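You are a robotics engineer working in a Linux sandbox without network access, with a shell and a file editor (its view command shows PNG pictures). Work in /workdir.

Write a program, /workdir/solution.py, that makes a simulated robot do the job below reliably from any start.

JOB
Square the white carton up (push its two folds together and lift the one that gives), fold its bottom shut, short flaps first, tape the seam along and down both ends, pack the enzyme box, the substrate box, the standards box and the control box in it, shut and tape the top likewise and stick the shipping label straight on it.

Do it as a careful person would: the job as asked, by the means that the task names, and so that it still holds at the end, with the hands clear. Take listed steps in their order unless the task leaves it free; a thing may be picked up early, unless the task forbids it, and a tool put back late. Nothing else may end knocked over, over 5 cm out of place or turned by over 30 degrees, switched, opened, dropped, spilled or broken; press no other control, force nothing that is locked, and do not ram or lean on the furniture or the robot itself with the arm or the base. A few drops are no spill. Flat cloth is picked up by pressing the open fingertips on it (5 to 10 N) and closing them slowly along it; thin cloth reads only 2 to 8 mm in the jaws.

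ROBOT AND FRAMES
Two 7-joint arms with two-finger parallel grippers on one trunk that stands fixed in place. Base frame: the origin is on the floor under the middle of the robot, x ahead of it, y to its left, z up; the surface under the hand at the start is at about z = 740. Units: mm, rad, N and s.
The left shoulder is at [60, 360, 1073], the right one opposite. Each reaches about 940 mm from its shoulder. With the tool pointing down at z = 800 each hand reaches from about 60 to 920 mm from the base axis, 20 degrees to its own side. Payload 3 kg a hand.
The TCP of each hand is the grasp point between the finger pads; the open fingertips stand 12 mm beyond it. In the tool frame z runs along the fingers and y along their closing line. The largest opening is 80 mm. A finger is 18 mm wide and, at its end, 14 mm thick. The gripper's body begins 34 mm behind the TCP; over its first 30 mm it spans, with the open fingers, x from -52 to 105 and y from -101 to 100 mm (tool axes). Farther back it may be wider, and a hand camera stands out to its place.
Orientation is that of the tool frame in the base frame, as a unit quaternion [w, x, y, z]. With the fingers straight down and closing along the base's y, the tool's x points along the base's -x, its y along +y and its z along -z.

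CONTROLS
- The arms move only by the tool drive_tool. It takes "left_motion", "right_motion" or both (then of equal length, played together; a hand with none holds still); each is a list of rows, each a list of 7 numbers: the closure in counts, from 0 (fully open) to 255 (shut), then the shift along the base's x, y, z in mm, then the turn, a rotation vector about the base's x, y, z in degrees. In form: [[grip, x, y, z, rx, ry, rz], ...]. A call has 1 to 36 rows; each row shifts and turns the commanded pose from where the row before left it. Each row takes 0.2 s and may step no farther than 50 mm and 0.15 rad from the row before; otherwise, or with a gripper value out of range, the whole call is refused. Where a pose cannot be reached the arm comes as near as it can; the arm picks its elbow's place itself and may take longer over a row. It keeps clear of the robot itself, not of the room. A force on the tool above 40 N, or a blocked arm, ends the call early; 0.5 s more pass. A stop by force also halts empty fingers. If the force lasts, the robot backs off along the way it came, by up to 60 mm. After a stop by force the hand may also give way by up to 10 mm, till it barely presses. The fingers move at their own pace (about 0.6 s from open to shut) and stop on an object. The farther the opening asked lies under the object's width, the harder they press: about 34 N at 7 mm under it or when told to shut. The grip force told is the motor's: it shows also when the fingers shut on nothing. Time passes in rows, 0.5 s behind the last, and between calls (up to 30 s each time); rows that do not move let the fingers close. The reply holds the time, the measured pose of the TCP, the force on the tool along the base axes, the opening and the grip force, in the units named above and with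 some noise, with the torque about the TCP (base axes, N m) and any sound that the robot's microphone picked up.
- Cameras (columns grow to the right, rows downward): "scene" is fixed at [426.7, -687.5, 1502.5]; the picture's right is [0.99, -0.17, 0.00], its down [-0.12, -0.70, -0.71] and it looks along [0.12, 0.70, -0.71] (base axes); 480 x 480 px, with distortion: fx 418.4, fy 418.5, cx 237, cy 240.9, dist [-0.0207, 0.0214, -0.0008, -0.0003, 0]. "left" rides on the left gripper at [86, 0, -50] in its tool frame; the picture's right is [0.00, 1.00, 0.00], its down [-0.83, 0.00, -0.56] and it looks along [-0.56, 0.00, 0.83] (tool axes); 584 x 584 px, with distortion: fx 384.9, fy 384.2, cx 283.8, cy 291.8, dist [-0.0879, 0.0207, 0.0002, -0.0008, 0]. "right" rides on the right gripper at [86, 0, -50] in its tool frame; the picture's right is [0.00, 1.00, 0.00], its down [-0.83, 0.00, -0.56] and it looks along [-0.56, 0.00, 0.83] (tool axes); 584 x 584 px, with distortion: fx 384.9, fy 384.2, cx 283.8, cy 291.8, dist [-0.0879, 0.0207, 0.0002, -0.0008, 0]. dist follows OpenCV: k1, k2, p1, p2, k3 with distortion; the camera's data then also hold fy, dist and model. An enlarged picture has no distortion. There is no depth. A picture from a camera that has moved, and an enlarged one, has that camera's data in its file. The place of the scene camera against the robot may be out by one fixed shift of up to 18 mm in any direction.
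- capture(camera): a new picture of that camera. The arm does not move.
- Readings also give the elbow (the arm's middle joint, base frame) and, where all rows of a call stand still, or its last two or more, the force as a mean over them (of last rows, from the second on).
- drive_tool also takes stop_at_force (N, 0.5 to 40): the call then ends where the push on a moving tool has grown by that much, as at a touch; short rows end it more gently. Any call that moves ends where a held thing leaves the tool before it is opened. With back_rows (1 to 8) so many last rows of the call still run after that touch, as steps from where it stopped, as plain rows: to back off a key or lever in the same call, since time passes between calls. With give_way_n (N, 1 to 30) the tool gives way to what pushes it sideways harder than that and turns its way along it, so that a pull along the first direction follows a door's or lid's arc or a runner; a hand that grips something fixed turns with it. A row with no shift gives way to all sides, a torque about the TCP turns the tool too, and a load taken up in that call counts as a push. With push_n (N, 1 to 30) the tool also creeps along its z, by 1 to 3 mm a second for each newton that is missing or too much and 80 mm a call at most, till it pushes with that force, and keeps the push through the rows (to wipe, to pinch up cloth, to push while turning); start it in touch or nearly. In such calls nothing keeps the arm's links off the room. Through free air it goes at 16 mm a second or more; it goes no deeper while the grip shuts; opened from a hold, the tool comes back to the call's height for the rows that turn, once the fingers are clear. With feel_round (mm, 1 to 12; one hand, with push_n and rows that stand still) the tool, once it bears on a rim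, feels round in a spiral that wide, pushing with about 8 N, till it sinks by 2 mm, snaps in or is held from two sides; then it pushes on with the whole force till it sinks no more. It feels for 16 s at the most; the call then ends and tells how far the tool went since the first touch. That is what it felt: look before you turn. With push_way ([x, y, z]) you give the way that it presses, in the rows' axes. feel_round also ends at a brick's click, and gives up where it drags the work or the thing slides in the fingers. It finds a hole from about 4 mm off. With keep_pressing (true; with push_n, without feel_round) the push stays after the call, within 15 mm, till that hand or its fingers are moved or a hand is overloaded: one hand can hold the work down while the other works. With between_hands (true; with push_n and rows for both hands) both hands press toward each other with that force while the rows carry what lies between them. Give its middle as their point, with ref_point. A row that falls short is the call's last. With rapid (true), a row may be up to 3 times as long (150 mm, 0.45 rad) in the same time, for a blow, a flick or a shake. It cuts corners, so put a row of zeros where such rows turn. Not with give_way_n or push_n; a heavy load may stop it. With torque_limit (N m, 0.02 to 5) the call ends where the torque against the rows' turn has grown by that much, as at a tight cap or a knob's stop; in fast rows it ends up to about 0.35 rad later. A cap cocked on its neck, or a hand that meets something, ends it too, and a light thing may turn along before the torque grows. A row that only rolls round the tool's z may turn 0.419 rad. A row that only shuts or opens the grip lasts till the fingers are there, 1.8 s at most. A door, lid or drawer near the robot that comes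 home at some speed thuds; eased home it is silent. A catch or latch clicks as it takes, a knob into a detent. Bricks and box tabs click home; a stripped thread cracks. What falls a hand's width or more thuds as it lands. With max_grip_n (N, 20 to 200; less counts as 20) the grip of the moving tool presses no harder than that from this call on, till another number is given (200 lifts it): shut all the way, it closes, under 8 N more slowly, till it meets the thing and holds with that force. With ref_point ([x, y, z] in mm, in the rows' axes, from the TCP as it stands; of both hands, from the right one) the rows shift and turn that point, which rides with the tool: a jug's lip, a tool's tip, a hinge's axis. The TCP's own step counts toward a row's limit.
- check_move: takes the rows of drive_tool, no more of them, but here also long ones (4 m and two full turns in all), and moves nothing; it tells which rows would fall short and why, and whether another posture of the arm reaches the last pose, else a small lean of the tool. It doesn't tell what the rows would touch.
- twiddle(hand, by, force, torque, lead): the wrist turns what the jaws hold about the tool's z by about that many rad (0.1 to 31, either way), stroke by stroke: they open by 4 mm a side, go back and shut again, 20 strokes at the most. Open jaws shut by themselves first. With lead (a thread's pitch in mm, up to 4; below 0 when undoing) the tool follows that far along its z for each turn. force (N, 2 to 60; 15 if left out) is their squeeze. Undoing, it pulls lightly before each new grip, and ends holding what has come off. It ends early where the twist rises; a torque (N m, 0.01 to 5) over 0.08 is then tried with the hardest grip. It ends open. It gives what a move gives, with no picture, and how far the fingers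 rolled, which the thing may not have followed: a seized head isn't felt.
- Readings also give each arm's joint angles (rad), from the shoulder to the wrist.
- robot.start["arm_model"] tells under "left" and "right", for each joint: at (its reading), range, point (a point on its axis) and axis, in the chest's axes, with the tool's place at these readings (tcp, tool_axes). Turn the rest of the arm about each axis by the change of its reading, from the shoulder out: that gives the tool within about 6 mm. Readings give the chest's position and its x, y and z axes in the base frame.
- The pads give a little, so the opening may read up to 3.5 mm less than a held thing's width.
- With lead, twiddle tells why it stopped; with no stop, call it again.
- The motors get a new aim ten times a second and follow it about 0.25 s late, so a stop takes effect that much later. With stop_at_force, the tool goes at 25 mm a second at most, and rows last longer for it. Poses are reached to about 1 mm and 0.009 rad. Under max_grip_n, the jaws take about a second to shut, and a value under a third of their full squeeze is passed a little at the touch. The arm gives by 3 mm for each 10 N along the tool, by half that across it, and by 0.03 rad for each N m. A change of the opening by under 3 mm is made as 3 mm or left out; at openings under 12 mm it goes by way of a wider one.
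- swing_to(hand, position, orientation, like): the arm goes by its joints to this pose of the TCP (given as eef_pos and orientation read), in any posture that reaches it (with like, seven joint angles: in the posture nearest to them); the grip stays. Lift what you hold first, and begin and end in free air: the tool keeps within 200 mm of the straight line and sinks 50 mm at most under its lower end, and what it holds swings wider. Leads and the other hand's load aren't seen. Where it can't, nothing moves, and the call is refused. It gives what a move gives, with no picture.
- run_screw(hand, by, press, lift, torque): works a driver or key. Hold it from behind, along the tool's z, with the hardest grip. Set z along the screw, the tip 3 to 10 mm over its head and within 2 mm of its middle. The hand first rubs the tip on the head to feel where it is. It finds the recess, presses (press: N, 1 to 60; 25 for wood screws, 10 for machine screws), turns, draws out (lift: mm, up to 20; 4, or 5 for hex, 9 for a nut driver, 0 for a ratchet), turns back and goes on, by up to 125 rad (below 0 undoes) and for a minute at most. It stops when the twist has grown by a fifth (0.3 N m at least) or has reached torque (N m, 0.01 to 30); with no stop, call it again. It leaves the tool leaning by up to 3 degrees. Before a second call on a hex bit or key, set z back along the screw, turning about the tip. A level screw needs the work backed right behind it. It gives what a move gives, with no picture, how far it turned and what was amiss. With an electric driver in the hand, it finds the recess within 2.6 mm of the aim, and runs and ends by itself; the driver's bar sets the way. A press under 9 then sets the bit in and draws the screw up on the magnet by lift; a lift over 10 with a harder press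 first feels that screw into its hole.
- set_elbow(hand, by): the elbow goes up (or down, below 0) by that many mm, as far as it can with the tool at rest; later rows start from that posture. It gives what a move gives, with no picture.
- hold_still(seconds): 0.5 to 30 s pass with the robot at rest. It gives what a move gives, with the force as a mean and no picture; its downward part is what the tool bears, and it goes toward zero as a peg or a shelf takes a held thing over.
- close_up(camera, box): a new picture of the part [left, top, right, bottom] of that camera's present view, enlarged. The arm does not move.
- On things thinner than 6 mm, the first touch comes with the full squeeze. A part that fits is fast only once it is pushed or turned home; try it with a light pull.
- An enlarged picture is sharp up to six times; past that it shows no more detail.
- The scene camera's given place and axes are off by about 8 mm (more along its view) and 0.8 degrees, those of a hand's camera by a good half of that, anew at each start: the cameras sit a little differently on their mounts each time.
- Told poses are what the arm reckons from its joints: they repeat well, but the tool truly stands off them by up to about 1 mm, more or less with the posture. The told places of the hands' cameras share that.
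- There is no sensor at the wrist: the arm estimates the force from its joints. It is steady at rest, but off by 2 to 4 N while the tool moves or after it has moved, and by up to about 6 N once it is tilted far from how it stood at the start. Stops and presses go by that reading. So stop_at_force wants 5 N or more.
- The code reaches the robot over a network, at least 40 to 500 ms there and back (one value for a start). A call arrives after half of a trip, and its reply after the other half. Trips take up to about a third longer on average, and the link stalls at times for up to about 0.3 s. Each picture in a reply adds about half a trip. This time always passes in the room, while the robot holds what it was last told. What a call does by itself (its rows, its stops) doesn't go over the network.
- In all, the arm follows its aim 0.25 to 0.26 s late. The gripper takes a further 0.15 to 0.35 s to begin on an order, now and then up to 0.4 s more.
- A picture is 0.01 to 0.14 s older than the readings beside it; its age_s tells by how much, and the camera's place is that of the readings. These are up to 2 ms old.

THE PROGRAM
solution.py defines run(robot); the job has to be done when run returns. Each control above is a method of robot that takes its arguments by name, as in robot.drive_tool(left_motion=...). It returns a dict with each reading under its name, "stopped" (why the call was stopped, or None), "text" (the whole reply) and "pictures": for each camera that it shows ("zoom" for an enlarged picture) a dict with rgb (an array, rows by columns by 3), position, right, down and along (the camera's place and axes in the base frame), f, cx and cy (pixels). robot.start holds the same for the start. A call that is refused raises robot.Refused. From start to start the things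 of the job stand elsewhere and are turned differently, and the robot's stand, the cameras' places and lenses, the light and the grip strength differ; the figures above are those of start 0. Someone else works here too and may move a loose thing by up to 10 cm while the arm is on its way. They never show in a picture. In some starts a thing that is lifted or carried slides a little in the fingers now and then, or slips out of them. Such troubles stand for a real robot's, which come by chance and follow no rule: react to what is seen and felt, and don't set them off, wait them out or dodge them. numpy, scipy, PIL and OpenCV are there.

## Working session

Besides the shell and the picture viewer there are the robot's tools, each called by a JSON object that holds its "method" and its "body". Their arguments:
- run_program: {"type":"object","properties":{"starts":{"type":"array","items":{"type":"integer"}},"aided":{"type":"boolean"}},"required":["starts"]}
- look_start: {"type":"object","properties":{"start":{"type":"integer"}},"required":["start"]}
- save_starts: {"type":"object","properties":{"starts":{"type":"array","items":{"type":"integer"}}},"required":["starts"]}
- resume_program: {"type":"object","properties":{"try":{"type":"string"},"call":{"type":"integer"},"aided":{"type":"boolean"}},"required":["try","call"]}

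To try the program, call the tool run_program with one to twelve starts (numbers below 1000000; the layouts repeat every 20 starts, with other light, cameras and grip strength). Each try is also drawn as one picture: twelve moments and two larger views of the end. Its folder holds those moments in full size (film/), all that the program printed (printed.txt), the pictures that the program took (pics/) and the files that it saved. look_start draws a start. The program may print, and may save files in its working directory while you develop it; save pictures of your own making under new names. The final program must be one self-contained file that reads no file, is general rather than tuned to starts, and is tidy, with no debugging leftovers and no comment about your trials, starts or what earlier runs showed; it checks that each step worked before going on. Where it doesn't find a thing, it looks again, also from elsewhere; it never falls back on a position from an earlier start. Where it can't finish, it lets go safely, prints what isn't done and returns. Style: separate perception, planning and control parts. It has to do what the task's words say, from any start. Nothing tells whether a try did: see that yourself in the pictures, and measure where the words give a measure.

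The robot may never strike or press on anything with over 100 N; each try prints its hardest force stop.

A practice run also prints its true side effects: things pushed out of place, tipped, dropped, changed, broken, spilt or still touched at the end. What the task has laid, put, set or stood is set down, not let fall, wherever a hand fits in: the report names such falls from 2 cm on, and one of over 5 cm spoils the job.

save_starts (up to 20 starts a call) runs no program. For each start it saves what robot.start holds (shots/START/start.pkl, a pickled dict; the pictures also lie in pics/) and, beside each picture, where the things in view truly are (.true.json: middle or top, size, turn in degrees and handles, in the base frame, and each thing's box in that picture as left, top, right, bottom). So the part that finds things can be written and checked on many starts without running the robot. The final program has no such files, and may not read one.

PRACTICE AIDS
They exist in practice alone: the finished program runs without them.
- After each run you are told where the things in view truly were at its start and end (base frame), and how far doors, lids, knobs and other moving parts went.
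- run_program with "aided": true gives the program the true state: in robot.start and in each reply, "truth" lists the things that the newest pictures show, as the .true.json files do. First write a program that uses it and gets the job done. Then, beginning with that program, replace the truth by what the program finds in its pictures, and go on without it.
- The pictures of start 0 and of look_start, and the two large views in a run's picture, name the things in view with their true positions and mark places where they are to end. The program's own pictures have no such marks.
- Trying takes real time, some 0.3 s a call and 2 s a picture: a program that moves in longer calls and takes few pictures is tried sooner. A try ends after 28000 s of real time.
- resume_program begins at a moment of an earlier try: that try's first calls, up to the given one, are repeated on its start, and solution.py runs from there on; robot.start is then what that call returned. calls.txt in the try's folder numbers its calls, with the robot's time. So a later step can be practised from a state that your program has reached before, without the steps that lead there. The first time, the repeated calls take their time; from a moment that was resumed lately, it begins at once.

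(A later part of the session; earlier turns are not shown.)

```bash
cd /workdir && cat src/plan.py
```

```text
# ======================================================================================
# Planning
# ======================================================================================

Pose = namedtuple("Pose", "p R opening", defaults=(None, None, None))   # None: as it is
DOWN = frame(-Z, Y)
HAND_ON_GUN = DOWN @ rot(Y, 20)
LABEL_ACROSS = 43.0     # the label goes on the middle of the left flap
PAD = 12.0      # the fingertips stand this far beyond the TCP


def shifted(pose, shift):
    return pose._replace(p=pose.p + shift)


def opened(pose, opening):
    return pose._replace(opening=opening)


def leaning(out, angle):
    """Fingers down with the camera on the side `out`, the hand leaning that way."""
    return frame(-Z * cos(angle) - out * sin(angle), np.cross(-Z, out))


def touching(point, R, tool_point, opening=None):
    """The pose that brings a point of the tool to a point of the room."""
    return Pose(point - R @ vec(tool_point), R, opening)


def fingertips_on(point, normal, R, opening):
    """The pose in which the rounded fingertips just touch a surface."""
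    return touching(point + 5 * normal, R, (-4, 0, 7), opening)


def press_pose(point, out, lean, opening):
    """Fingertips on a level surface."""
    return touching(point + 5 * Z, leaning(out, lean), (4, 0, 7), opening)


def viewing(eye, target, out=None):
    """The pose from which the hand's camera at `eye` looks at `target`, fingers out of the way."""
    look = unit(vec(target) - vec(eye))
    out = unit(-look * (1, 1, 0)) if out is None else out
    R = frame(look, np.cross(-Z, out)) @ rot(Y, CAMERA_TILT)
    return touching(vec(eye), R, CAMERA_IN_TOOL, 80)


def survey_poses(ahead):
    """Pairs of poses that show the whole table to both cameras from well different sides."""
    views = [((470, 330, 1290), (610, 330, 740), 0), ((520, 130, 1270), (600, 20, 740), -60),
             ((600, 400, 1170), (680, 100, 780), -105), ((420, 330, 1130), (720, 170, 780), 35),
             ((540, 440, 1290), (680, 470, 740), 15)]

    def view(index, side):
        eye, target, yaw = views[index]
        mirror = vec(1, side, 1)
        return viewing(mirror * eye + ahead * X, mirror * target + ahead * X, rot(Z, yaw * side) @ -X)

    return [(view(i, 1), view(j, -1)) for i, j in ((0, 1), (3, 2), (2, 0), (1, 3), (4, 4))]


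def carton_view_poses(middle, other=False):
    """The left camera over the left side, the right one over the far right corner; or else both
    from higher up and nearer the robot."""
    foot = vec(max(middle[0], 520), middle[1], TABLE_Z)
    eyes = ((-130, 200, 500), (20, -280, 500)) if other else ((-80, 270, 410), (170, -240, 410))
    return {hand: viewing(foot + eye, middle) for hand, eye in zip(HANDS, eyes)}


def end_view_poses(carton):
    """The left camera on the near wall, the right one on the far wall."""
    return {"left": viewing(carton.lid(-235, 170, 190), carton.lid(-60, 0, -30)),
            "right": viewing(carton.lid(225, -210, 200), carton.lid(60, 0, -30))}


def inside_view_poses(carton):
    """Two, since glare may hide a box's colour in one."""
    return [viewing(carton.at(*eye), carton.at(), carton.across) for eye in ((-20, 65, 390), (40, -25, 390))]


@dataclass
class Workplace:
    """Where on the table the steps are done, clear of the leaflet and of the gun."""
    table: Table
    gun: Gun

    @property
    def free_from(self):
        return self.gun.at(*GUN_ROLL)[1] + GUN_ROLL_RADIUS

    @property
    def standing(self):
        y, foot = max(self.free_from + 170, 60), self.table.leaflet_foot
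        back = min(foot.at(0, y + aside - foot.y)[0] for aside in (-100, 30))
        return Place(max(self.table.front + 137, np.clip(back - 250, 460, 520)), y, 0)

    @property
    def lying(self):
        return Place(max(self.table.front + 140, 520), self.free_from + 382, 0)

    @property
    def squared(self):
        return replace(self.lying, y=min(self.lying.y, self.standing.y))

    @property
    def slots(self):
        """Where the boxes wait, clear of the work and turned as the packing hand needs them."""
        first = max(380, self.table.front + 50)
        return [Place(first + 84 * i, self.table.left - 52, 100) for i in range(len(BOX_SIZES))]


def footprint_gap(place, half_sizes, box):
    """The gap between a rectangle on the table and a box."""
    grid = np.linspace(-0.5, 0.5, 9)
    points = box.to_base([(u * box.size[0], v * box.size[1], 0) for u in grid for v in grid])
    beyond = np.abs(place.to_own(points)[:, :2]) - half_sizes
    return np.min(np.linalg.norm(np.maximum(beyond, 0), axis=1) + np.minimum(beyond.max(1), 0))


def room_for(name, place, boxes):
    """The room left round a box and the fingers that hold it, were it put at this place."""
    length, width, _ = boxes[name].size
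    return min((footprint_gap(place, half_sizes, box)
                for other, box in boxes.items() if other != name
                for half_sizes in ((length / 2, width / 2), (9, width / 2 + 24))), default=np.inf)


def next_parking_move(workplace, boxes):
    """The next box to move and where to; None once each lies in a slot."""
    def lies_in(box, slot):
        return box.near(slot, 8, 10, 180)

    waiting = [n for n, b in boxes.items() if not any(lies_in(b, s) for s in workplace.slots)]
    if not waiting:
        return None
    waiting.sort(key=lambda name: -boxes[name].y)
    for name in waiting:
        free = [slot for slot in workplace.slots if room_for(name, slot, boxes) > 4]
        if free:
            return name, min(free, key=lambda slot: abs(slot.x - boxes[name].x))
    aside = [replace(slot, y=slot.y - shift) for slot in workplace.slots for shift in (100, 140)]
    return waiting[0], max(aside, key=lambda place: room_for(waiting[0], place, boxes))


def forward_pull(workplace, tube, boxes, name):
    """How a box has to be slid before the hand fits between it and what stands at the back of
    the table; None if it needn't be."""
    box = boxes[name]
    ahead = np.abs(vec(cos(box.yaw), sin(box.yaw)))
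    limit = workplace.table.front + 495
    if box.y < workplace.table.left - 230:
        limit = min(limit, max(workplace.table.front + 425, box.x + ahead @ box.size[:2] / 2 + 55))
    excess = box.x + ahead @ (18, 101) - limit
    if excess <= 0:
        return None

    def room(pull):
        moved = replace(box, x=box.x + pull[0], y=box.y + pull[1])
        flat = Place(*tube.at(0, -85)[:2], tube.yaw)
        return min(25 - abs(pull[1]) / 100, room_for(name, moved, boxes),
                   footprint_gap(flat, (136, 205), moved))

    return max((vec(-1, aside, 0) * (excess + 6) for aside in np.linspace(-1, 1, 5)), key=room)


def box_grasp(place, size, floor=0.0):
    """Straight from above and across the box, with the wrist well within its range."""
    middle = heading(place.at() - SHOULDER["left"]) + 40
    yaw = middle + wrap(place.yaw - middle, 180)
    return Pose(place.at(up=floor + size[2] - 5), rot(Z, yaw) @ DOWN, size[1] + 20)


def laying_down_path(box):
    """For a box on its end: the grasp, and the way on which it comes to lie on the same spot."""
    height, width, length = box.size
    end = Pose(box.at(up=height / 2 + 7) - box.leftwards * (length / 2 - 12), leaning(box.leftwards, -32))
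    grasp = Pose(box.at(up=length - 12) + 6 * box.leftwards, leaning(box.leftwards, 40), width + 22)
    return grasp, [Pose(grasp.p + 8 * Z), shifted(end, 25 * Z), end]


@dataclass
class Berth:
    """A box's place in the carton: its row (0 is the near one), how far across, and how high."""
    row: int
    across: float
    floor: float = 0.0

    @property
    def tcp_across(self):
        return np.interp(self.across, (-23, 39, 48), (0, 26, 30))

    @property
    def lean(self):
        """How far the hand leans to the right, so that its camera clears the left wall."""
        return np.interp(self.across, (-23, 39, 48), (22, 33, 35))


BERTHS = {"enzyme": Berth(0, -23), "substrate": Berth(0, 39), "standards": Berth(1, -25), "control": Berth(1, 48)}


def free_berth(carton, name, size, packed):
    """The free berth nearest to the box's own; if there is none, one on top of another box."""
    def is_free(berth):
        place = Place(*carton.at((-19 - size[1] / 2, 6)[berth.row], berth.across)[:2], carton.yaw)
        return all(footprint_gap(place, (size[1] / 2, size[0] / 2), box) > -1 for box in packed)

    own, leftmost = BERTHS[name], 82 - size[0] // 2
    berths = [Berth(row, across) for row in (own.row, 1 - own.row)
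              for across in sorted(range(-25, leftmost + 1), key=lambda across: abs(across - own.across))]
    if free := next(filter(is_free, berths), None):
        return free
    under = min(packed, key=lambda box: abs(carton.to_own(box.at())[0] - 6))
    return Berth(1, np.clip(carton.to_own(under.at())[1], -25, leftmost), under.size[2])


def packing_grasp(box, berth):
    """Leaning and off the box's middle, as the hand has to stand in the carton."""
    point = box.at(up=box.size[2] - 2) + box.leftwards * (berth.tcp_across - berth.across)
    return Pose(point, leaning(box.leftwards, -berth.lean), box.size[1] + 22)


def packing_pose(carton, size, berth):
    """Where the box is let go. The hand fits only into the carton's middle, so the near row is
    set down on an edge, leaning outwards, and settles as the fingers open."""
    _, width, height = size
    R = leaning(carton.across, -berth.lean)
    if berth.row == 1:
        return Pose(carton.at(6, berth.tcp_across, 2 + height + berth.floor), R)
    tip = rot(carton.across, 25)
    edge = carton.at(-21, berth.tcp_across, 4.5)
    return Pose(edge + tip @ (Z * (height - 2) - carton.along * width / 2), tip @ R)


def nudging_path(carton, name, box):
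    """Finger moves that push a box of the near row out of the way of the next, as far as is still needed."""
    def pose(along, across, up, lean, opening):
        return Pose(carton.at(along, across, up), leaning(carton.across, -lean), opening)

    far_side, left_side, _ = carton.to_own(box.to_base(CORNERS * box.size / 2)).max(0)
    across, lean, widest = (0, 20, 45) if BERTHS[name].across < 0 else (34, 36, 65)
    path = []
    if -widest / 2 < far_side < -11:
        path += [pose(4, across, 75, lean, 0)] * 3
        path += [pose(4, across, 40, lean, w) for w in (0, *range(15, widest + 1, 10), widest, 30)]
        path += [pose(4, across, 75, lean, 30)]
    if name == "enzyme" and far_side < -11 and -5 < left_side < 22:
        aside = [(36, 75, 36), (36, 75, 36), (36, 40, 36), (-2, 40, 19), (8, 40, 24), (8, 75, 24)]
        path += [pose(-6, *numbers, 70) for numbers in aside]
    return path


def dragging_poses(tube, up):
    """Both hands' fingertips on the flat carton."""
    R = rot(Z, tube.yaw) @ DOWN
    return [Pose(tube.at(35, across, PAD + up), R, 60) for across in (50, -220)]


def fold_stop_pose(tube, corner, gap=0.0):
    """The left fingertips against the fold that stays on the table."""
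    risen = np.clip((corner - 30) / 50, 0, 1)
    point = tube.at(0, np.interp(corner, (2, 45, 88), (119, 122, 126)) + gap, 8) + tube.wall_direction(corner) * 38 * risen
    return touching(point, leaning(tube.across, 39 * risen), (-9, 0, 6), 50)


def fold_lift_pose(tube, corner, gap=0.0):
    """The right hand with the edge of one pad in the crease of the fold that gives; a flat pad
    would have no lever on it. Towards square its other fingertip comes down on the upper wall."""
    R = rot(tube.along, np.interp(corner, (20, 60), (12, 9))) @ frame(-Z, tube.across)
    push = np.interp(corner, (2, 45, 88), (3.5, 1, -2)) - gap
    point = (tube.at(0, push - 120, np.interp(corner, (30, 70), (CARD + 0.5, -3)))
             + tube.wall_direction(corner) * 170)
    return touching(point, R, (0, -40, PAD), 80)


def upper_wall_pose(tube, corner, up):
    """That other fingertip on the upper wall."""
    R = rot(tube.along, np.interp(corner, (95, 110), (9, 0))) @ frame(-Z, tube.across)
    point = tube.at(0, -43, 2 * CARD + up) + tube.wall_direction(corner) * 170
    return touching(point, R, (0, 40, PAD), 80)


def standing_up_path(tube, goal):
    """Holding the upper bottom flap: roll the carton onto its top, and turn and slide it."""
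    R = rot(Z, 5) @ frame(tube.along, -Z)
    edge = tube.at(135, -170 * cos(tube.corner), 1)
    arm = -255 * tube.along + 174 * Z
    middle, path = edge - tube.along * 137, []
    for progress in np.linspace(0, 1, 51):
        angle, share = np.interp(progress, (0, 0.6), (0, 90)), np.interp(progress, (0.3, 1), (0, 1))
        roll, turn = rot(tube.across, angle), rot(Z, share * (goal.yaw - tube.yaw - 90))
        rolled = edge - tube.along * 225 * sin(angle) + roll @ arm
        path.append(Pose(middle + share * (goal.at(up=1) - middle) + turn @ (rolled - middle), turn @ roll @ R))
    return path


def spreading_pose(carton, side, angle, reach=68.0, gap=0.0):
    """Fingertips inside the long flap on this side (1 left, -1 right)."""
    out = carton.across * side
    direction, outer = flap_axes(out, angle)
    point = carton.at(0, side * HALF_WIDTH, carton.rim) + direction * reach - outer * (CARD / 2 + gap)
    return touching(point, leaning(out, 10), (8, 0, 9), 60)


def near_flap_opening_pose(carton, angle, reach=68.0, gap=0.0):
    """The back of the shut right hand's finger inside the near flap."""
    direction, outer = flap_axes(-carton.along, angle)
    R = leaning(-carton.across, 8)
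    point = carton.at(-HALF_LENGTH, -15, carton.rim - CARD) + direction * reach - outer * (CARD / 2 + gap)
    return touching(point, R, (0, -14 * np.sign(R[:, 1] @ carton.along), PAD), 0)


def long_flap_pose(carton, side, along, angle, gap=0.0):
    """Fingertips outside the long flap on this side."""
    out = carton.across * side
    direction, outer = flap_axes(out, angle)
    point = (carton.at(along, side * HALF_WIDTH, carton.rim) + outer * (CARD / 2 + gap)
             + direction * np.interp(angle, (-45, 90), (75, 52)))
    first_lean = 65 if carton.rim == RIM_BOTTOM_UP else 50
    return fingertips_on(point, outer, leaning(out, np.interp(angle, (-45, 60), (first_lean, 35))), 70)


def short_flap_pose(carton, end, angle, reach=50.0, gap=0.0):
    """The inner finger of an open hand outside the short flap at this end (1 far, -1 near)."""
    out = carton.along * end
    direction, outer = flap_axes(out, angle)
    R = leaning(carton.across * end, -8)
    inner = -np.sign(R[:, 1] @ out)
    hinge = carton.at(end * HALF_LENGTH, 0, carton.rim - CARD) + outer * (CARD / 2 + gap)
    if angle < 90:
        point = hinge + direction * (reach + 14) + outer * np.interp(angle, (0, 15), (5, 0))
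        if angle < 0:       # the flap leans out, so its edge bears on the finger's back
            point = hinge + direction * FLAP + out * 5 + (reach + 14 - FLAP) * Z
        return touching(point, R, (-9, inner * 54, PAD), 80)
    reach = min(reach, 36 / max(-cos(angle), 1e-3))     # keeps the hand's body over the rim
    return touching(hinge + direction * reach, R, (-9, inner * 40, PAD), 80)


def holding_down_path(carton):
    """One finger on each long flap, closing in as they go down so that the carton isn't shoved.
    The hand leans so that its camera sees over the far edge."""
    return [press_pose(carton.lid(-75, 0, 65 * cos(angle)), -carton.along, 22,
                       2 * (HALF_WIDTH - 65 * sin(min(angle + 4, 90)))) for angle in range(48, 91, 2)]


def squeezing_pose(carton, side, middle, roll, gap, turn=0.0):
    """Fingertips on a long wall of the carton, which is rolled about the line between them."""
    out, droop, yaw = carton.across * side, np.interp(roll, (0, 90, 180), (45, 0, -20)), rot(Z, turn)
    R = rot(carton.across, roll) @ leaning(out, 90 - droop)
    reach = HALF_WIDTH + CARD / 2 + 5 + gap + 4 * abs(sin(droop))
    return touching(middle + yaw @ out * reach, yaw @ R, (0, 0, 7), 80)


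def turning_poses(carton, up):
    """Both hands' fingertips on opposite corners of the shut carton."""
    return [press_pose(carton.lid(75 * side, 58 * side, up), rot(Z, 50) @ carton.along * side, 0, 10)
            for side in (1, -1)]


def gun_grasp(gun):
    """The hand is rolled a little, so that its right end passes over a label feeder beside the gun."""
    return Pose(gun.at(*GUN_GRIP), rot(Z, gun.yaw) @ rot(X, -7) @ HAND_ON_GUN, 60)


def gun_raising_path(gun, home):
    """Stands the gun up on its roller, at its own place; lifted flat, it would pivot in the pads."""
    lying = rot(Z, gun.yaw)
    spin = Rotation.from_matrix(frame(-Y, X) @ lying.T).as_rotvec()
    path = [opened(gun_grasp(gun), 0)]
    for share in np.linspace(0.1, 1, 28):
        R = Rotation.from_rotvec(spin * share).as_matrix() @ lying
        height = np.interp(share, (0.8, 1), (0, 25)) - ((GUN_ROLLER_RIMS - GUN_GRIP) @ R[2]).min()
        path.append(Pose(gun.towards(home, share).at(*GUN_GRIP[:2], height), R @ HAND_ON_GUN))
    return path


def gun_relaying_path(gun, goal):
    """For a fallen gun: held by the handle's end, it swings down between the pads as it is lifted,
    and swings flat again as it is laid at the goal. The first pose is the grasp."""
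    def hand_yaw(lying, flip):
        closing = rot(Z, lying.yaw) @ lying.tilt @ (Z if gun.on_edge else Y)
        return 15 + wrap(heading(closing) - 90 + flip - 15)

    def arc(lying, leans):
        end, R = lying.to_base(GUN_HANDLE_END), rot(Z, hand_yaw(lying, best_flip)) @ DOWN
        ahead = (lying.to_base(GUN_ROLLER) - end) @ lying.along + 6
        foot = vec(*end[:2], TABLE_Z) + ahead * lying.along
        spokes = np.linspace(end + 5 * Z - foot, 292 * Z, 31)
        lengths = np.linspace(np.linalg.norm(spokes[0]), 292, 31)
        return [Pose(foot + unit(spoke) * length, rot(lying.across, -lean) @ R)
                for spoke, length, lean in zip(spokes, lengths, np.interp(range(31), (0, 15), leans))]

    best_flip = min((0, 180), key=lambda flip: max(abs(hand_yaw(lying, flip) - 15) for lying in (gun, goal)))
    up, down = arc(gun, (0, 0)), arc(goal, (10, 50))[::-1]
    plumb = rot(gun.across, 28) @ up[-1].R      # the pads' friction would keep the gun aslant
    twists = np.linspace(0, hand_yaw(goal, best_flip) - hand_yaw(gun, best_flip), 5)
    return [*up, *(Pose(goal.at(0, -20, 300), rot(Z, twist) @ plumb) for twist in twists), *down]


def gun_sliding_path(gun, goal):
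    """Open fingertips on the roll of a gun that lies flat, the hand's narrow side to the carton."""
    R = rot(Z, 90 - 0.6 * (goal.yaw - gun.yaw) - gun.yaw) @ DOWN
    return [Pose(vec(*place.to_base(GUN_ROLL)[:2], TABLE_Z + GUN_ROLL[2] + PAD), rot(Z, place.yaw) @ R, 50)
            for place in (gun.towards(goal, share) for share in np.linspace(0, 1, 12))]


def gun_tipping_path(gun, goal):
    """For a gun on edge, which can't swing flat between the pads: it is stood on its tape at the
    goal and tilted till it will come down on its plate."""
    standing = Gun(*goal.at(10, -12)[:2], goal.yaw, "tape")
    path = gun_relaying_path(gun, standing)
    last, axes = path[-1], rot(Z, standing.yaw) @ standing.tilt
    for angle in range(0, 50, 5):
        turn = rot(Z, -angle) @ rot(standing.along, angle)
        height = 6 - ((GUN_TAPE - GUN_HANDLE_END) @ (turn @ axes)[2]).min()
        path.append(Pose(vec(*last.p[:2], TABLE_Z + height), turn @ last.R))
    return path


def gun_view_pose(gun):
    if gun.rest == "plate" and abs(gun.yaw) < 45:
        return opened(shifted(gun_grasp(gun), 220 * Z), 80)
    return viewing(gun.at(up=400) - 100 * X, gun.at())


def gun_twist(widening):
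    """How far the handle stands askew between the pads, from how much it has forced them open."""
    angles = np.arange(30.0)
    return np.interp(widening, GUN_HANDLE_WIDTH * (1 / cos(angles) - 1) + 18 * sin(angles) / cos(angles), angles)


def taping_pose(carton, slip, along, up, lean=0.0, twist=0.0):
    """The gun's roller over the seam, its upright handle leaning towards the robot. `slip` tells
    how far to the left and up the roller has got by the gun's pivoting and sliding in the pads."""
    def leant(angle):
        return rot(carton.across, -angle) @ frame(-carton.across, carton.along)

    to_roller = GUN_ROLLER - GUN_GRIP - slip[1] * X
    return Pose(carton.lid(along, 0, up) - leant(lean) @ to_roller,
                leant(lean + twist) @ rot(Y, -heading((to_roller[0], slip[0]))) @ HAND_ON_GUN)


@dataclass
class LabelGrip:
    """How the right hand pinches the label's free end: with its camera on the left (side 1) or
    on the right, and swung round the closing line so that the arm has room."""
    side: int
    swing: float

    @classmethod
    def suited_to(cls, label):
        end = label.at(-LABEL_LENGTH / 2)
        side = 1 if wrap(label.yaw - heading(end - SHOULDER["right"])) > 8 else -1
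        return cls(side, np.interp(level_distance(end, SHOULDER["right"]), (350, 500), (36, 25)))

    def plane(self, direction, pitch):
        return frame(direction * cos(pitch) - Z * sin(pitch), self.side * Z)

    def pose(self, point, direction, pitch, back=0.0):
        """The TCP `back` behind the point, the pinched end sloping down along `direction`."""
        plane = self.plane(direction, pitch)
        return Pose(point - plane[:, 2] * back, plane @ rot(Y, self.swing))

    @property
    def carton_yaw(self):
        """How the carton has to stand for the wrist to lay the label as it took it."""
        return 80 if self.side > 0 else 0

    def over(self, carton, along, up, pitch):
        return self.pose(carton.lid(along, LABEL_ACROSS, up), carton.along, pitch)

    def pressing_pose(self, carton, along, up):
        """The left fingertips on the label, the hand leaning away from the right one."""
        out = carton.along if self.side > 0 else rot(Z, 40) @ carton.along
        return press_pose(carton.lid(along, LABEL_ACROSS, up), out, 24, 10)
```

```bash
cd /workdir && cat src/base.py src/arms.py
```

```text
"""Sets up a flat carton, packs four boxes in it, tapes it shut and labels it.

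Parts: geometry, perception (pictures -> places), planning (places -> tool poses) and control
(arm motions and the checked steps of the job). Lengths are in mm and angles in degrees.
"""
import itertools
from collections import namedtuple
from contextlib import contextmanager, suppress
from dataclasses import dataclass, replace
from functools import cached_property, partial

import cv2
import numpy as np
from scipy import ndimage, optimize
from scipy.spatial.transform import Rotation

# ======================================================================================
# Geometry
# ======================================================================================

X, Y, Z = np.eye(3)
CORNERS = np.array(list(itertools.product((-1.0, 1.0), repeat=3)))
HANDS = ("left", "right")
SHOULDER = {"left": np.array([60.0, 360, 1073]), "right": np.array([60.0, -360, 1073])}
CAMERA_IN_TOOL, CAMERA_TILT = np.array([86.0, 0, -50]), 34.2
TABLE_Z = 740.0
TABLE_WIDTH = 1200.0

CARD = 3.5                                  # thickness of the card
HALF_LENGTH, HALF_WIDTH = 121.75, 86.75     # carton's middle to the middle of its walls
WALL, FLAP = 101.0, 85.5
RIM_BOTTOM_UP, RIM_UPRIGHT = 187.0, 102.75  # hinges of the upper long flaps over the table
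BOX_SIZES = {"enzyme": (70, 45, 36), "substrate": (80, 50, 38),
             "standards": (75, 42, 34), "control": (60, 40, 32)}
LABEL_LENGTH, LABEL_WIDTH, FEEDER_HEIGHT = 114.0, 76.0, 75.0
LABEL_OVERHANG = 24.0                       # free end that stands out over the feeder
TAIL = 43.0                                 # how far the tape gun runs down each end wall


class Trouble(Exception):
    """A step did not go as planned."""


class NotSeen(Trouble):
    """The pictures don't show the thing."""


def vec(*parts):
    return np.array(parts if len(parts) > 1 else parts[0], float)


def unit(v):
    return vec(v) / np.linalg.norm(v, axis=-1, keepdims=True)


def sin(angle):
    return np.sin(np.radians(angle))


def cos(angle):
    return np.cos(np.radians(angle))


def wrap(angle, period=360):
    return (angle + period / 2) % period - period / 2


def heading(v):
    return np.degrees(np.arctan2(v[1], v[0]))


def level_distance(a, b):
    return np.hypot(a[0] - b[0], a[1] - b[1])


def rot(axis, angle):
    return Rotation.from_rotvec(unit(axis) * np.radians(angle)).as_matrix()


def frame(z, y):
    """The rotation whose z axis is z and whose y axis is nearest to y."""
    z = unit(z)
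    y = unit(y - z * np.dot(y, z))
    return np.column_stack([np.cross(y, z), y, z])


def flap_axes(out, angle):
    """A flap's direction from its hinge and the normal of its outer face."""
    return Z * cos(angle) - out * sin(angle), out * cos(angle) + Z * sin(angle)


def circle(middle, radius):
    return vec([middle + radius * vec(cos(a), sin(a), 0) for a in range(0, 360, 8)])


# The tape gun as it lies on its side plate: x from its handle to its roller, z up from the table.
GUN_GRIP, GUN_HANDLE_END, GUN_HANDLE_WIDTH = vec(-45, -18, 41.5), vec(-132, -18, 31), 22.0
GUN_ROLLER = vec(141.5, -50.5, 29)
GUN_ROLL, GUN_ROLL_RADIUS = vec(36.3, 9, 54), 54.0
GUN_HUB = circle(GUN_ROLL, 35.3)
GUN_HANDLE = (CORNERS[:, None] * (59.4, 4.9, 10.4) + (-87.6, -18, 30.7)
              + 5.4 * unit([c for c in itertools.product((-1, 0, 1), repeat=3) if any(c)])).reshape(-1, 3)
GUN_ROLLER_RIMS = np.vstack([circle(GUN_ROLLER + up * Z, 12) for up in (-29, 25)])
GUN_ROLL_RIMS = np.vstack([circle(GUN_ROLL + up * Z, GUN_ROLL_RADIUS) for up in (-50, 0)])
GUN_PLATE = vec((-38, -31, 0), (-38, 22, 0), (64, 22, 0), (145, -47, 0), (141, -58, 0), (57, -47, 0))
GUN_TAPE = np.vstack([GUN_ROLL_RIMS, GUN_ROLLER_RIMS])
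# The parts that it can rest on, and how it is then rolled and pitched.
GUN_RESTS = {"plate": (0, 0), "hub": (180, 0), "roll": (-90, 21.7), "tape": (-90, -49), "roller": (90, 6.6)}

PLACE = ("x", "y", "yaw")


@dataclass
class Place:
    """Where a thing is on the table; `along` and `across` are its own x and y."""
    x: float
    y: float
    yaw: float

    @property
    def along(self):
        return vec(cos(self.yaw), sin(self.yaw), 0)

    @property
    def across(self):
        return vec(-sin(self.yaw), cos(self.yaw), 0)

    def at(self, along=0.0, across=0.0, up=0.0):
        return vec(self.x, self.y, TABLE_Z + up) + self.along * along + self.across * across

    def to_base(self, points):
        return self.at() + np.asarray(points) @ rot(Z, self.yaw).T

    def to_own(self, points):
        return (points - self.at()) @ rot(Z, self.yaw)

    def towards(self, other, share=1.0):
        """The same thing moved to another place, or part of the way."""
        return replace(self, **{name: getattr(self, name) * (1 - share) + getattr(other, name) * share
                                for name in PLACE})

    def near(self, other, distance, angle, period=360):
        return (level_distance(self.at(), other.at()) < distance
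                and abs(wrap(self.yaw - other.yaw, period)) < angle)


@dataclass
class Box(Place):
    """A box; its size is length, width and height as it lies."""
    size: tuple

    @property
    def on_end(self):
        return self.size[2] == max(self.size)

    @property
    def leftwards(self):
        return self.along * np.sign(self.along[1])


@dataclass
class Gun(Place):
    """The tape gun, and the part of it that it rests on."""
    rest: str = "plate"

    @property
    def on_edge(self):
        return self.rest not in ("plate", "hub")

    @property
    def tilt(self):
        roll, pitch = GUN_RESTS[self.rest]
        return rot(Y, -pitch) @ rot(X, roll)

    def to_base(self, points):
        return super().to_base(points @ self.tilt.T - Z * (GUN_TAPE @ self.tilt[2]).min())


@dataclass
class Tube(Place):
    """The carton lying on its front wall, `along` from bottom to top; flat at a corner of 0."""
    corner: float = 2.0

    @property
    def flat(self):
        return self.corner < 10

    def wall_direction(self, corner):
        return -self.across * cos(corner) + Z * sin(corner)


@dataclass
class Carton(Place):
    """The standing carton, `along` its seam. Its upper flaps stand up at 0 and are shut at 90."""
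    rim: float = RIM_UPRIGHT
    left: float = 0.0
    right: float = 0.0
    near_flap: float = 0.0
    far_flap: float = 0.0
    skew: float = 0.0

    @property
    def shut(self):
        return min(self.left, self.right) > 85

    def holds(self, points):
        return (abs(self.to_own(points)[..., :2]) < (HALF_LENGTH + 12, HALF_WIDTH + 12)).all(-1)

    def lid(self, along=0.0, across=0.0, up=0.0):
        """A point given from the middle of the shut upper face."""
        return self.at(along, across, self.rim + CARD / 2 + up)


@dataclass
class Table:
    front: float
    left: float
    leaflet_foot: Place

    def holds(self, points):
        """Which points lie over the part of the table in front of the rolls at its back."""
        return (abs(points[..., :2] - (self.front + 250, self.left - TABLE_WIDTH / 2)) < (258, TABLE_WIDTH / 2 + 25)).all(-1)

# ======================================================================================
# Control
# ======================================================================================

EASY_POSTURE = (0, 0, 0, 2.2, 0, 1, 0)
ELBOWS_OUT = {"left": (-0.6, 0.9, 1.0, 1.6, -0.9, 1.3, -0.7), "right": (1.8, 0.7, -1.0, 2.0, 0.7, 0.9, -1.1)}
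SAFE_Z = TABLE_Z + 340
TRIES = 5


class Arms:
    """Moves the hands along lists of poses and keeps the newest readings."""

    def __init__(self, robot):
        self.robot = robot
        self.readings = robot.start
        self.sounds = ""
        self.aim = {hand: opened(self.pose(hand), self.width(hand)) for hand in HANDS}

    def pose(self, hand):
        w, x, y, z = self.readings[hand + "_orientation"]
        return Pose(vec(self.readings[hand + "_eef_pos"]), Rotation.from_quat([x, y, z, w]).as_matrix())

    def force(self, hand):
        return vec(self.readings[hand + "_ft_force"])

    def width(self, hand):
        return self.readings[hand + "_grip_width"]

    def joints(self, hand):
        return vec(self.readings[hand + "_joint angles"])

    def miss(self, hand, goal):
        """How far the hand is from a pose, in mm or in degrees."""
        pose = self.pose(hand)
        return max(np.linalg.norm(pose.p - goal.p), np.degrees(Rotation.from_matrix(pose.R @ goal.R.T).magnitude()))

    def still_holds(self, hand):
        self.wait(1.5)
        return self.width(hand) > 15

    def call(self, control, **arguments):
        try:
            reply = getattr(self.robot, control)(**arguments)
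        except self.robot.Refused as refusal:
            raise Trouble(f"{control} was refused: {refusal}") from refusal
        if "left_eef_pos" in reply:
            self.readings = reply
        self.sounds += str(reply.get("heard") or "")
        return reply

    def picture(self, camera):
        return self.call("capture", camera=camera)["pictures"][camera]

    def wait(self, seconds):
        self.call("hold_still", seconds=seconds)

    def take_aim_from_readings(self, *hands):
        for hand in hands:
            self.aim[hand] = opened(self.pose(hand), self.aim[hand].opening)

    def in_steps(self, paths, step, turn):
        """Cuts equally long paths into rows that the hands play together."""
        last = {hand: self.aim[hand] for hand in paths}
        for poses in zip(*paths.values()):
            goal = {hand: Pose(*(old if new is None else new for old, new in zip(last[hand], pose)))
                    for hand, pose in zip(paths, poses)}
            shift = {hand: goal[hand].p - last[hand].p for hand in paths}
            spin = {hand: Rotation.from_matrix(goal[hand].R @ last[hand].R.T).as_rotvec()
                    for hand in paths}
            count = int(np.ceil(max(max(1, np.linalg.norm(shift[hand]) / step,
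                                        np.linalg.norm(spin[hand]) / np.radians(turn))
                                    for hand in paths)))
            for share in np.arange(1, count + 1) / count:
                yield {hand: Pose(last[hand].p + shift[hand] * share,
                                  Rotation.from_rotvec(spin[hand] * share).as_matrix() @ last[hand].R,
                                  goal[hand].opening) for hand in paths}
            last = goal

    def row_to(self, hand, pose):
        last, self.aim[hand] = self.aim[hand], pose
        closure = int(round(np.clip(255 * (1 - pose.opening / 80), 0, 255)))
        spin = Rotation.from_matrix(pose.R @ last.R.T).as_rotvec(degrees=True)
        return [closure, *map(float, pose.p - last.p), *map(float, spin)]

    def move(self, step=40.0, turn=8.0, exact=True, gentle=False, **paths):
        """Plays left= and/or right= lists of poses, at most `step` and `turn` in a row. A stop
        is a Trouble, and so are a pose out of reach, if `exact`, and a touch, if `gentle`."""
        guard = {"stop_at_force": 10} if gentle else {}
        steps = list(self.in_steps(paths, step, turn))
        for first in range(0, len(steps), 36):
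            reply = self.call("drive_tool", **guard, **{
                hand + "_motion": [self.row_to(hand, poses[hand]) for poses in steps[first:first + 36]]
                for hand in paths})
            if reply["stopped"]:
                self.take_aim_from_readings(*HANDS)
                raise Trouble(f"the arm stopped: {reply['stopped']}")
            for hand in paths:
                if any(key.startswith(f"{hand} hand out of reach") for key in reply):
                    miss = self.miss(hand, self.aim[hand])
                    self.take_aim_from_readings(hand)
                    if exact and miss > 6:
                        raise Trouble(f"the {hand} hand fell {miss:.0f} mm short")

    def move_one(self, hand, *poses, **options):
        self.move(**{hand: poses}, **options)

    def move_both(self, pairs, **options):
        left, right = zip(*pairs)
        self.move(left=left, right=right, **options)

    def shift(self, hand, shift, **options):
        self.move_one(hand, Pose(self.aim[hand].p + shift), **options)

    def drag(self, hand, path, clearance):
        """Comes down from `clearance` over the first pose, presses on what lies there and slides it along."""
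        self.reach(**{hand: shifted(path[0], clearance * Z)})
        self.move_one(hand, shifted(path[0], 5 * Z), step=20)
        self.press_down(hand, 6, self.force(hand))
        depth = self.aim[hand].p - path[0].p
        self.move_one(hand, *(shifted(pose, depth) for pose in path), step=5, turn=3)
        self.shift(hand, clearance * Z)

    def back_off(self, hand):
        self.shift(hand, -60 * self.aim[hand].R[:, 2], step=15, exact=False)

    def set_down(self, hand, goal, slack, **options):
        """Moves gently to a pose; what the hand holds may touch down up to `slack` before it."""
        try:
            self.move_one(hand, Pose(goal.p, goal.R), step=4, gentle=True, **options)
        except Trouble:
            if self.miss(hand, goal) > slack:
                raise

    def set_opening(self, hand, opening):
        self.move_one(hand, Pose(opening=opening), Pose())

    def travel(self, **goals):
        """Goes through free air towards one pose a hand. A wide turn leads through the wrist's
        middle position, since the shorter way round may be barred by its stops."""
        paths = {hand: [goal, Pose(), Pose()] for hand, goal in goals.items()}
        if any(np.trace(goal.R @ self.aim[hand].R.T) < 0 for hand, goal in goals.items()):
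            for hand, goal in goals.items():
                paths[hand].insert(0, Pose((self.aim[hand].p + goal.p) / 2, DOWN))
        self.move(exact=False, **paths)

    def reach(self, **goals):
        """Travels, and makes up for what the way fell short."""
        self.travel(**goals)
        if any(self.miss(hand, goal) > 3 for hand, goal in goals.items()):
            self.wait(0.5)
            self.take_aim_from_readings(*goals)
            self.move(**{hand: [goal, Pose()] for hand, goal in goals.items()})
        self.take_aim_from_readings(*goals)

    def swing(self, hand, pose, posture):
        """Goes by the joints to a pose high in free air, in the posture nearest the given one."""
        x, y, z, w = map(float, Rotation.from_matrix(pose.R).as_quat())
        reply = self.call("swing_to", hand=hand, position=list(map(float, pose.p)),
                          orientation=[w, x, y, z], like=list(map(float, posture)))
        self.take_aim_from_readings(hand)
        if reply["stopped"]:
            raise Trouble(f"the arm stopped: {reply['stopped']}")

    def untwist(self):
        """Brings an elbow that has wandered aside up again. The hands have to be high."""
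        for hand in HANDS:
            joints = self.joints(hand)
            if abs(joints[2]) > 1.3 or joints[1] < -0.8:
                self.swing(hand, self.pose(hand), EASY_POSTURE)

    def raise_left_elbow(self):
        """Up and a little inwards. The hand has to be high."""
        self.call("set_elbow", hand="left", by=200)
        outwards = self.joints("left")[2] + 0.35
        if abs(outwards) > 0.3:
            self.swing("left", self.aim["left"], self.joints("left") + outwards * vec(0.9, 0, -1, 0, 0.3, 0, 0))

    def reach_side_by_side(self, **goals):
        """For poses one behind the other: the elbows are turned outwards first, high up, since
        the forearms would bar each other's way."""
        high = {hand: goal._replace(p=vec(goal.p[0], goal.p[1] + 170 * (hand == "left"), SAFE_Z))
                for hand, goal in goals.items()}
        self.travel(**high)
        for hand in HANDS:
            self.swing(hand, high[hand], ELBOWS_OUT[hand])
        self.reach(**goals)

    def press_down(self, hand, force, unloaded):
        """Goes deeper in small steps till the hand presses with this force."""
        for _ in range(8):
            if self.force(hand)[2] - unloaded[2] < force:
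                self.shift(hand, -1.5 * Z)

    def rise(self, *hands):
        """Straight up, to above everything on the table."""
        self.move(exact=False, **{hand: [Pose(np.maximum(self.aim[hand].p, (-np.inf, -np.inf, SAFE_Z)))]
                                  for hand in hands})

    def rest(self, *hands):
        """Up and to the hand's own side, and out of any twisted posture."""
        rest = {hand: Pose(vec(480, SHOULDER[hand][1] * 1.2, SAFE_Z), DOWN) for hand in hands}
        self.rise(*hands)
        for hand in hands:
            if abs(self.joints(hand)[6]) > 2.4:
                self.swing(hand, rest[hand], EASY_POSTURE)
        self.move(exact=False, **{hand: [rest[hand]] for hand in hands})
        for hand in hands:
            if np.abs(self.joints(hand) - EASY_POSTURE).max() > 0.8:
                self.swing(hand, rest[hand], EASY_POSTURE)
```

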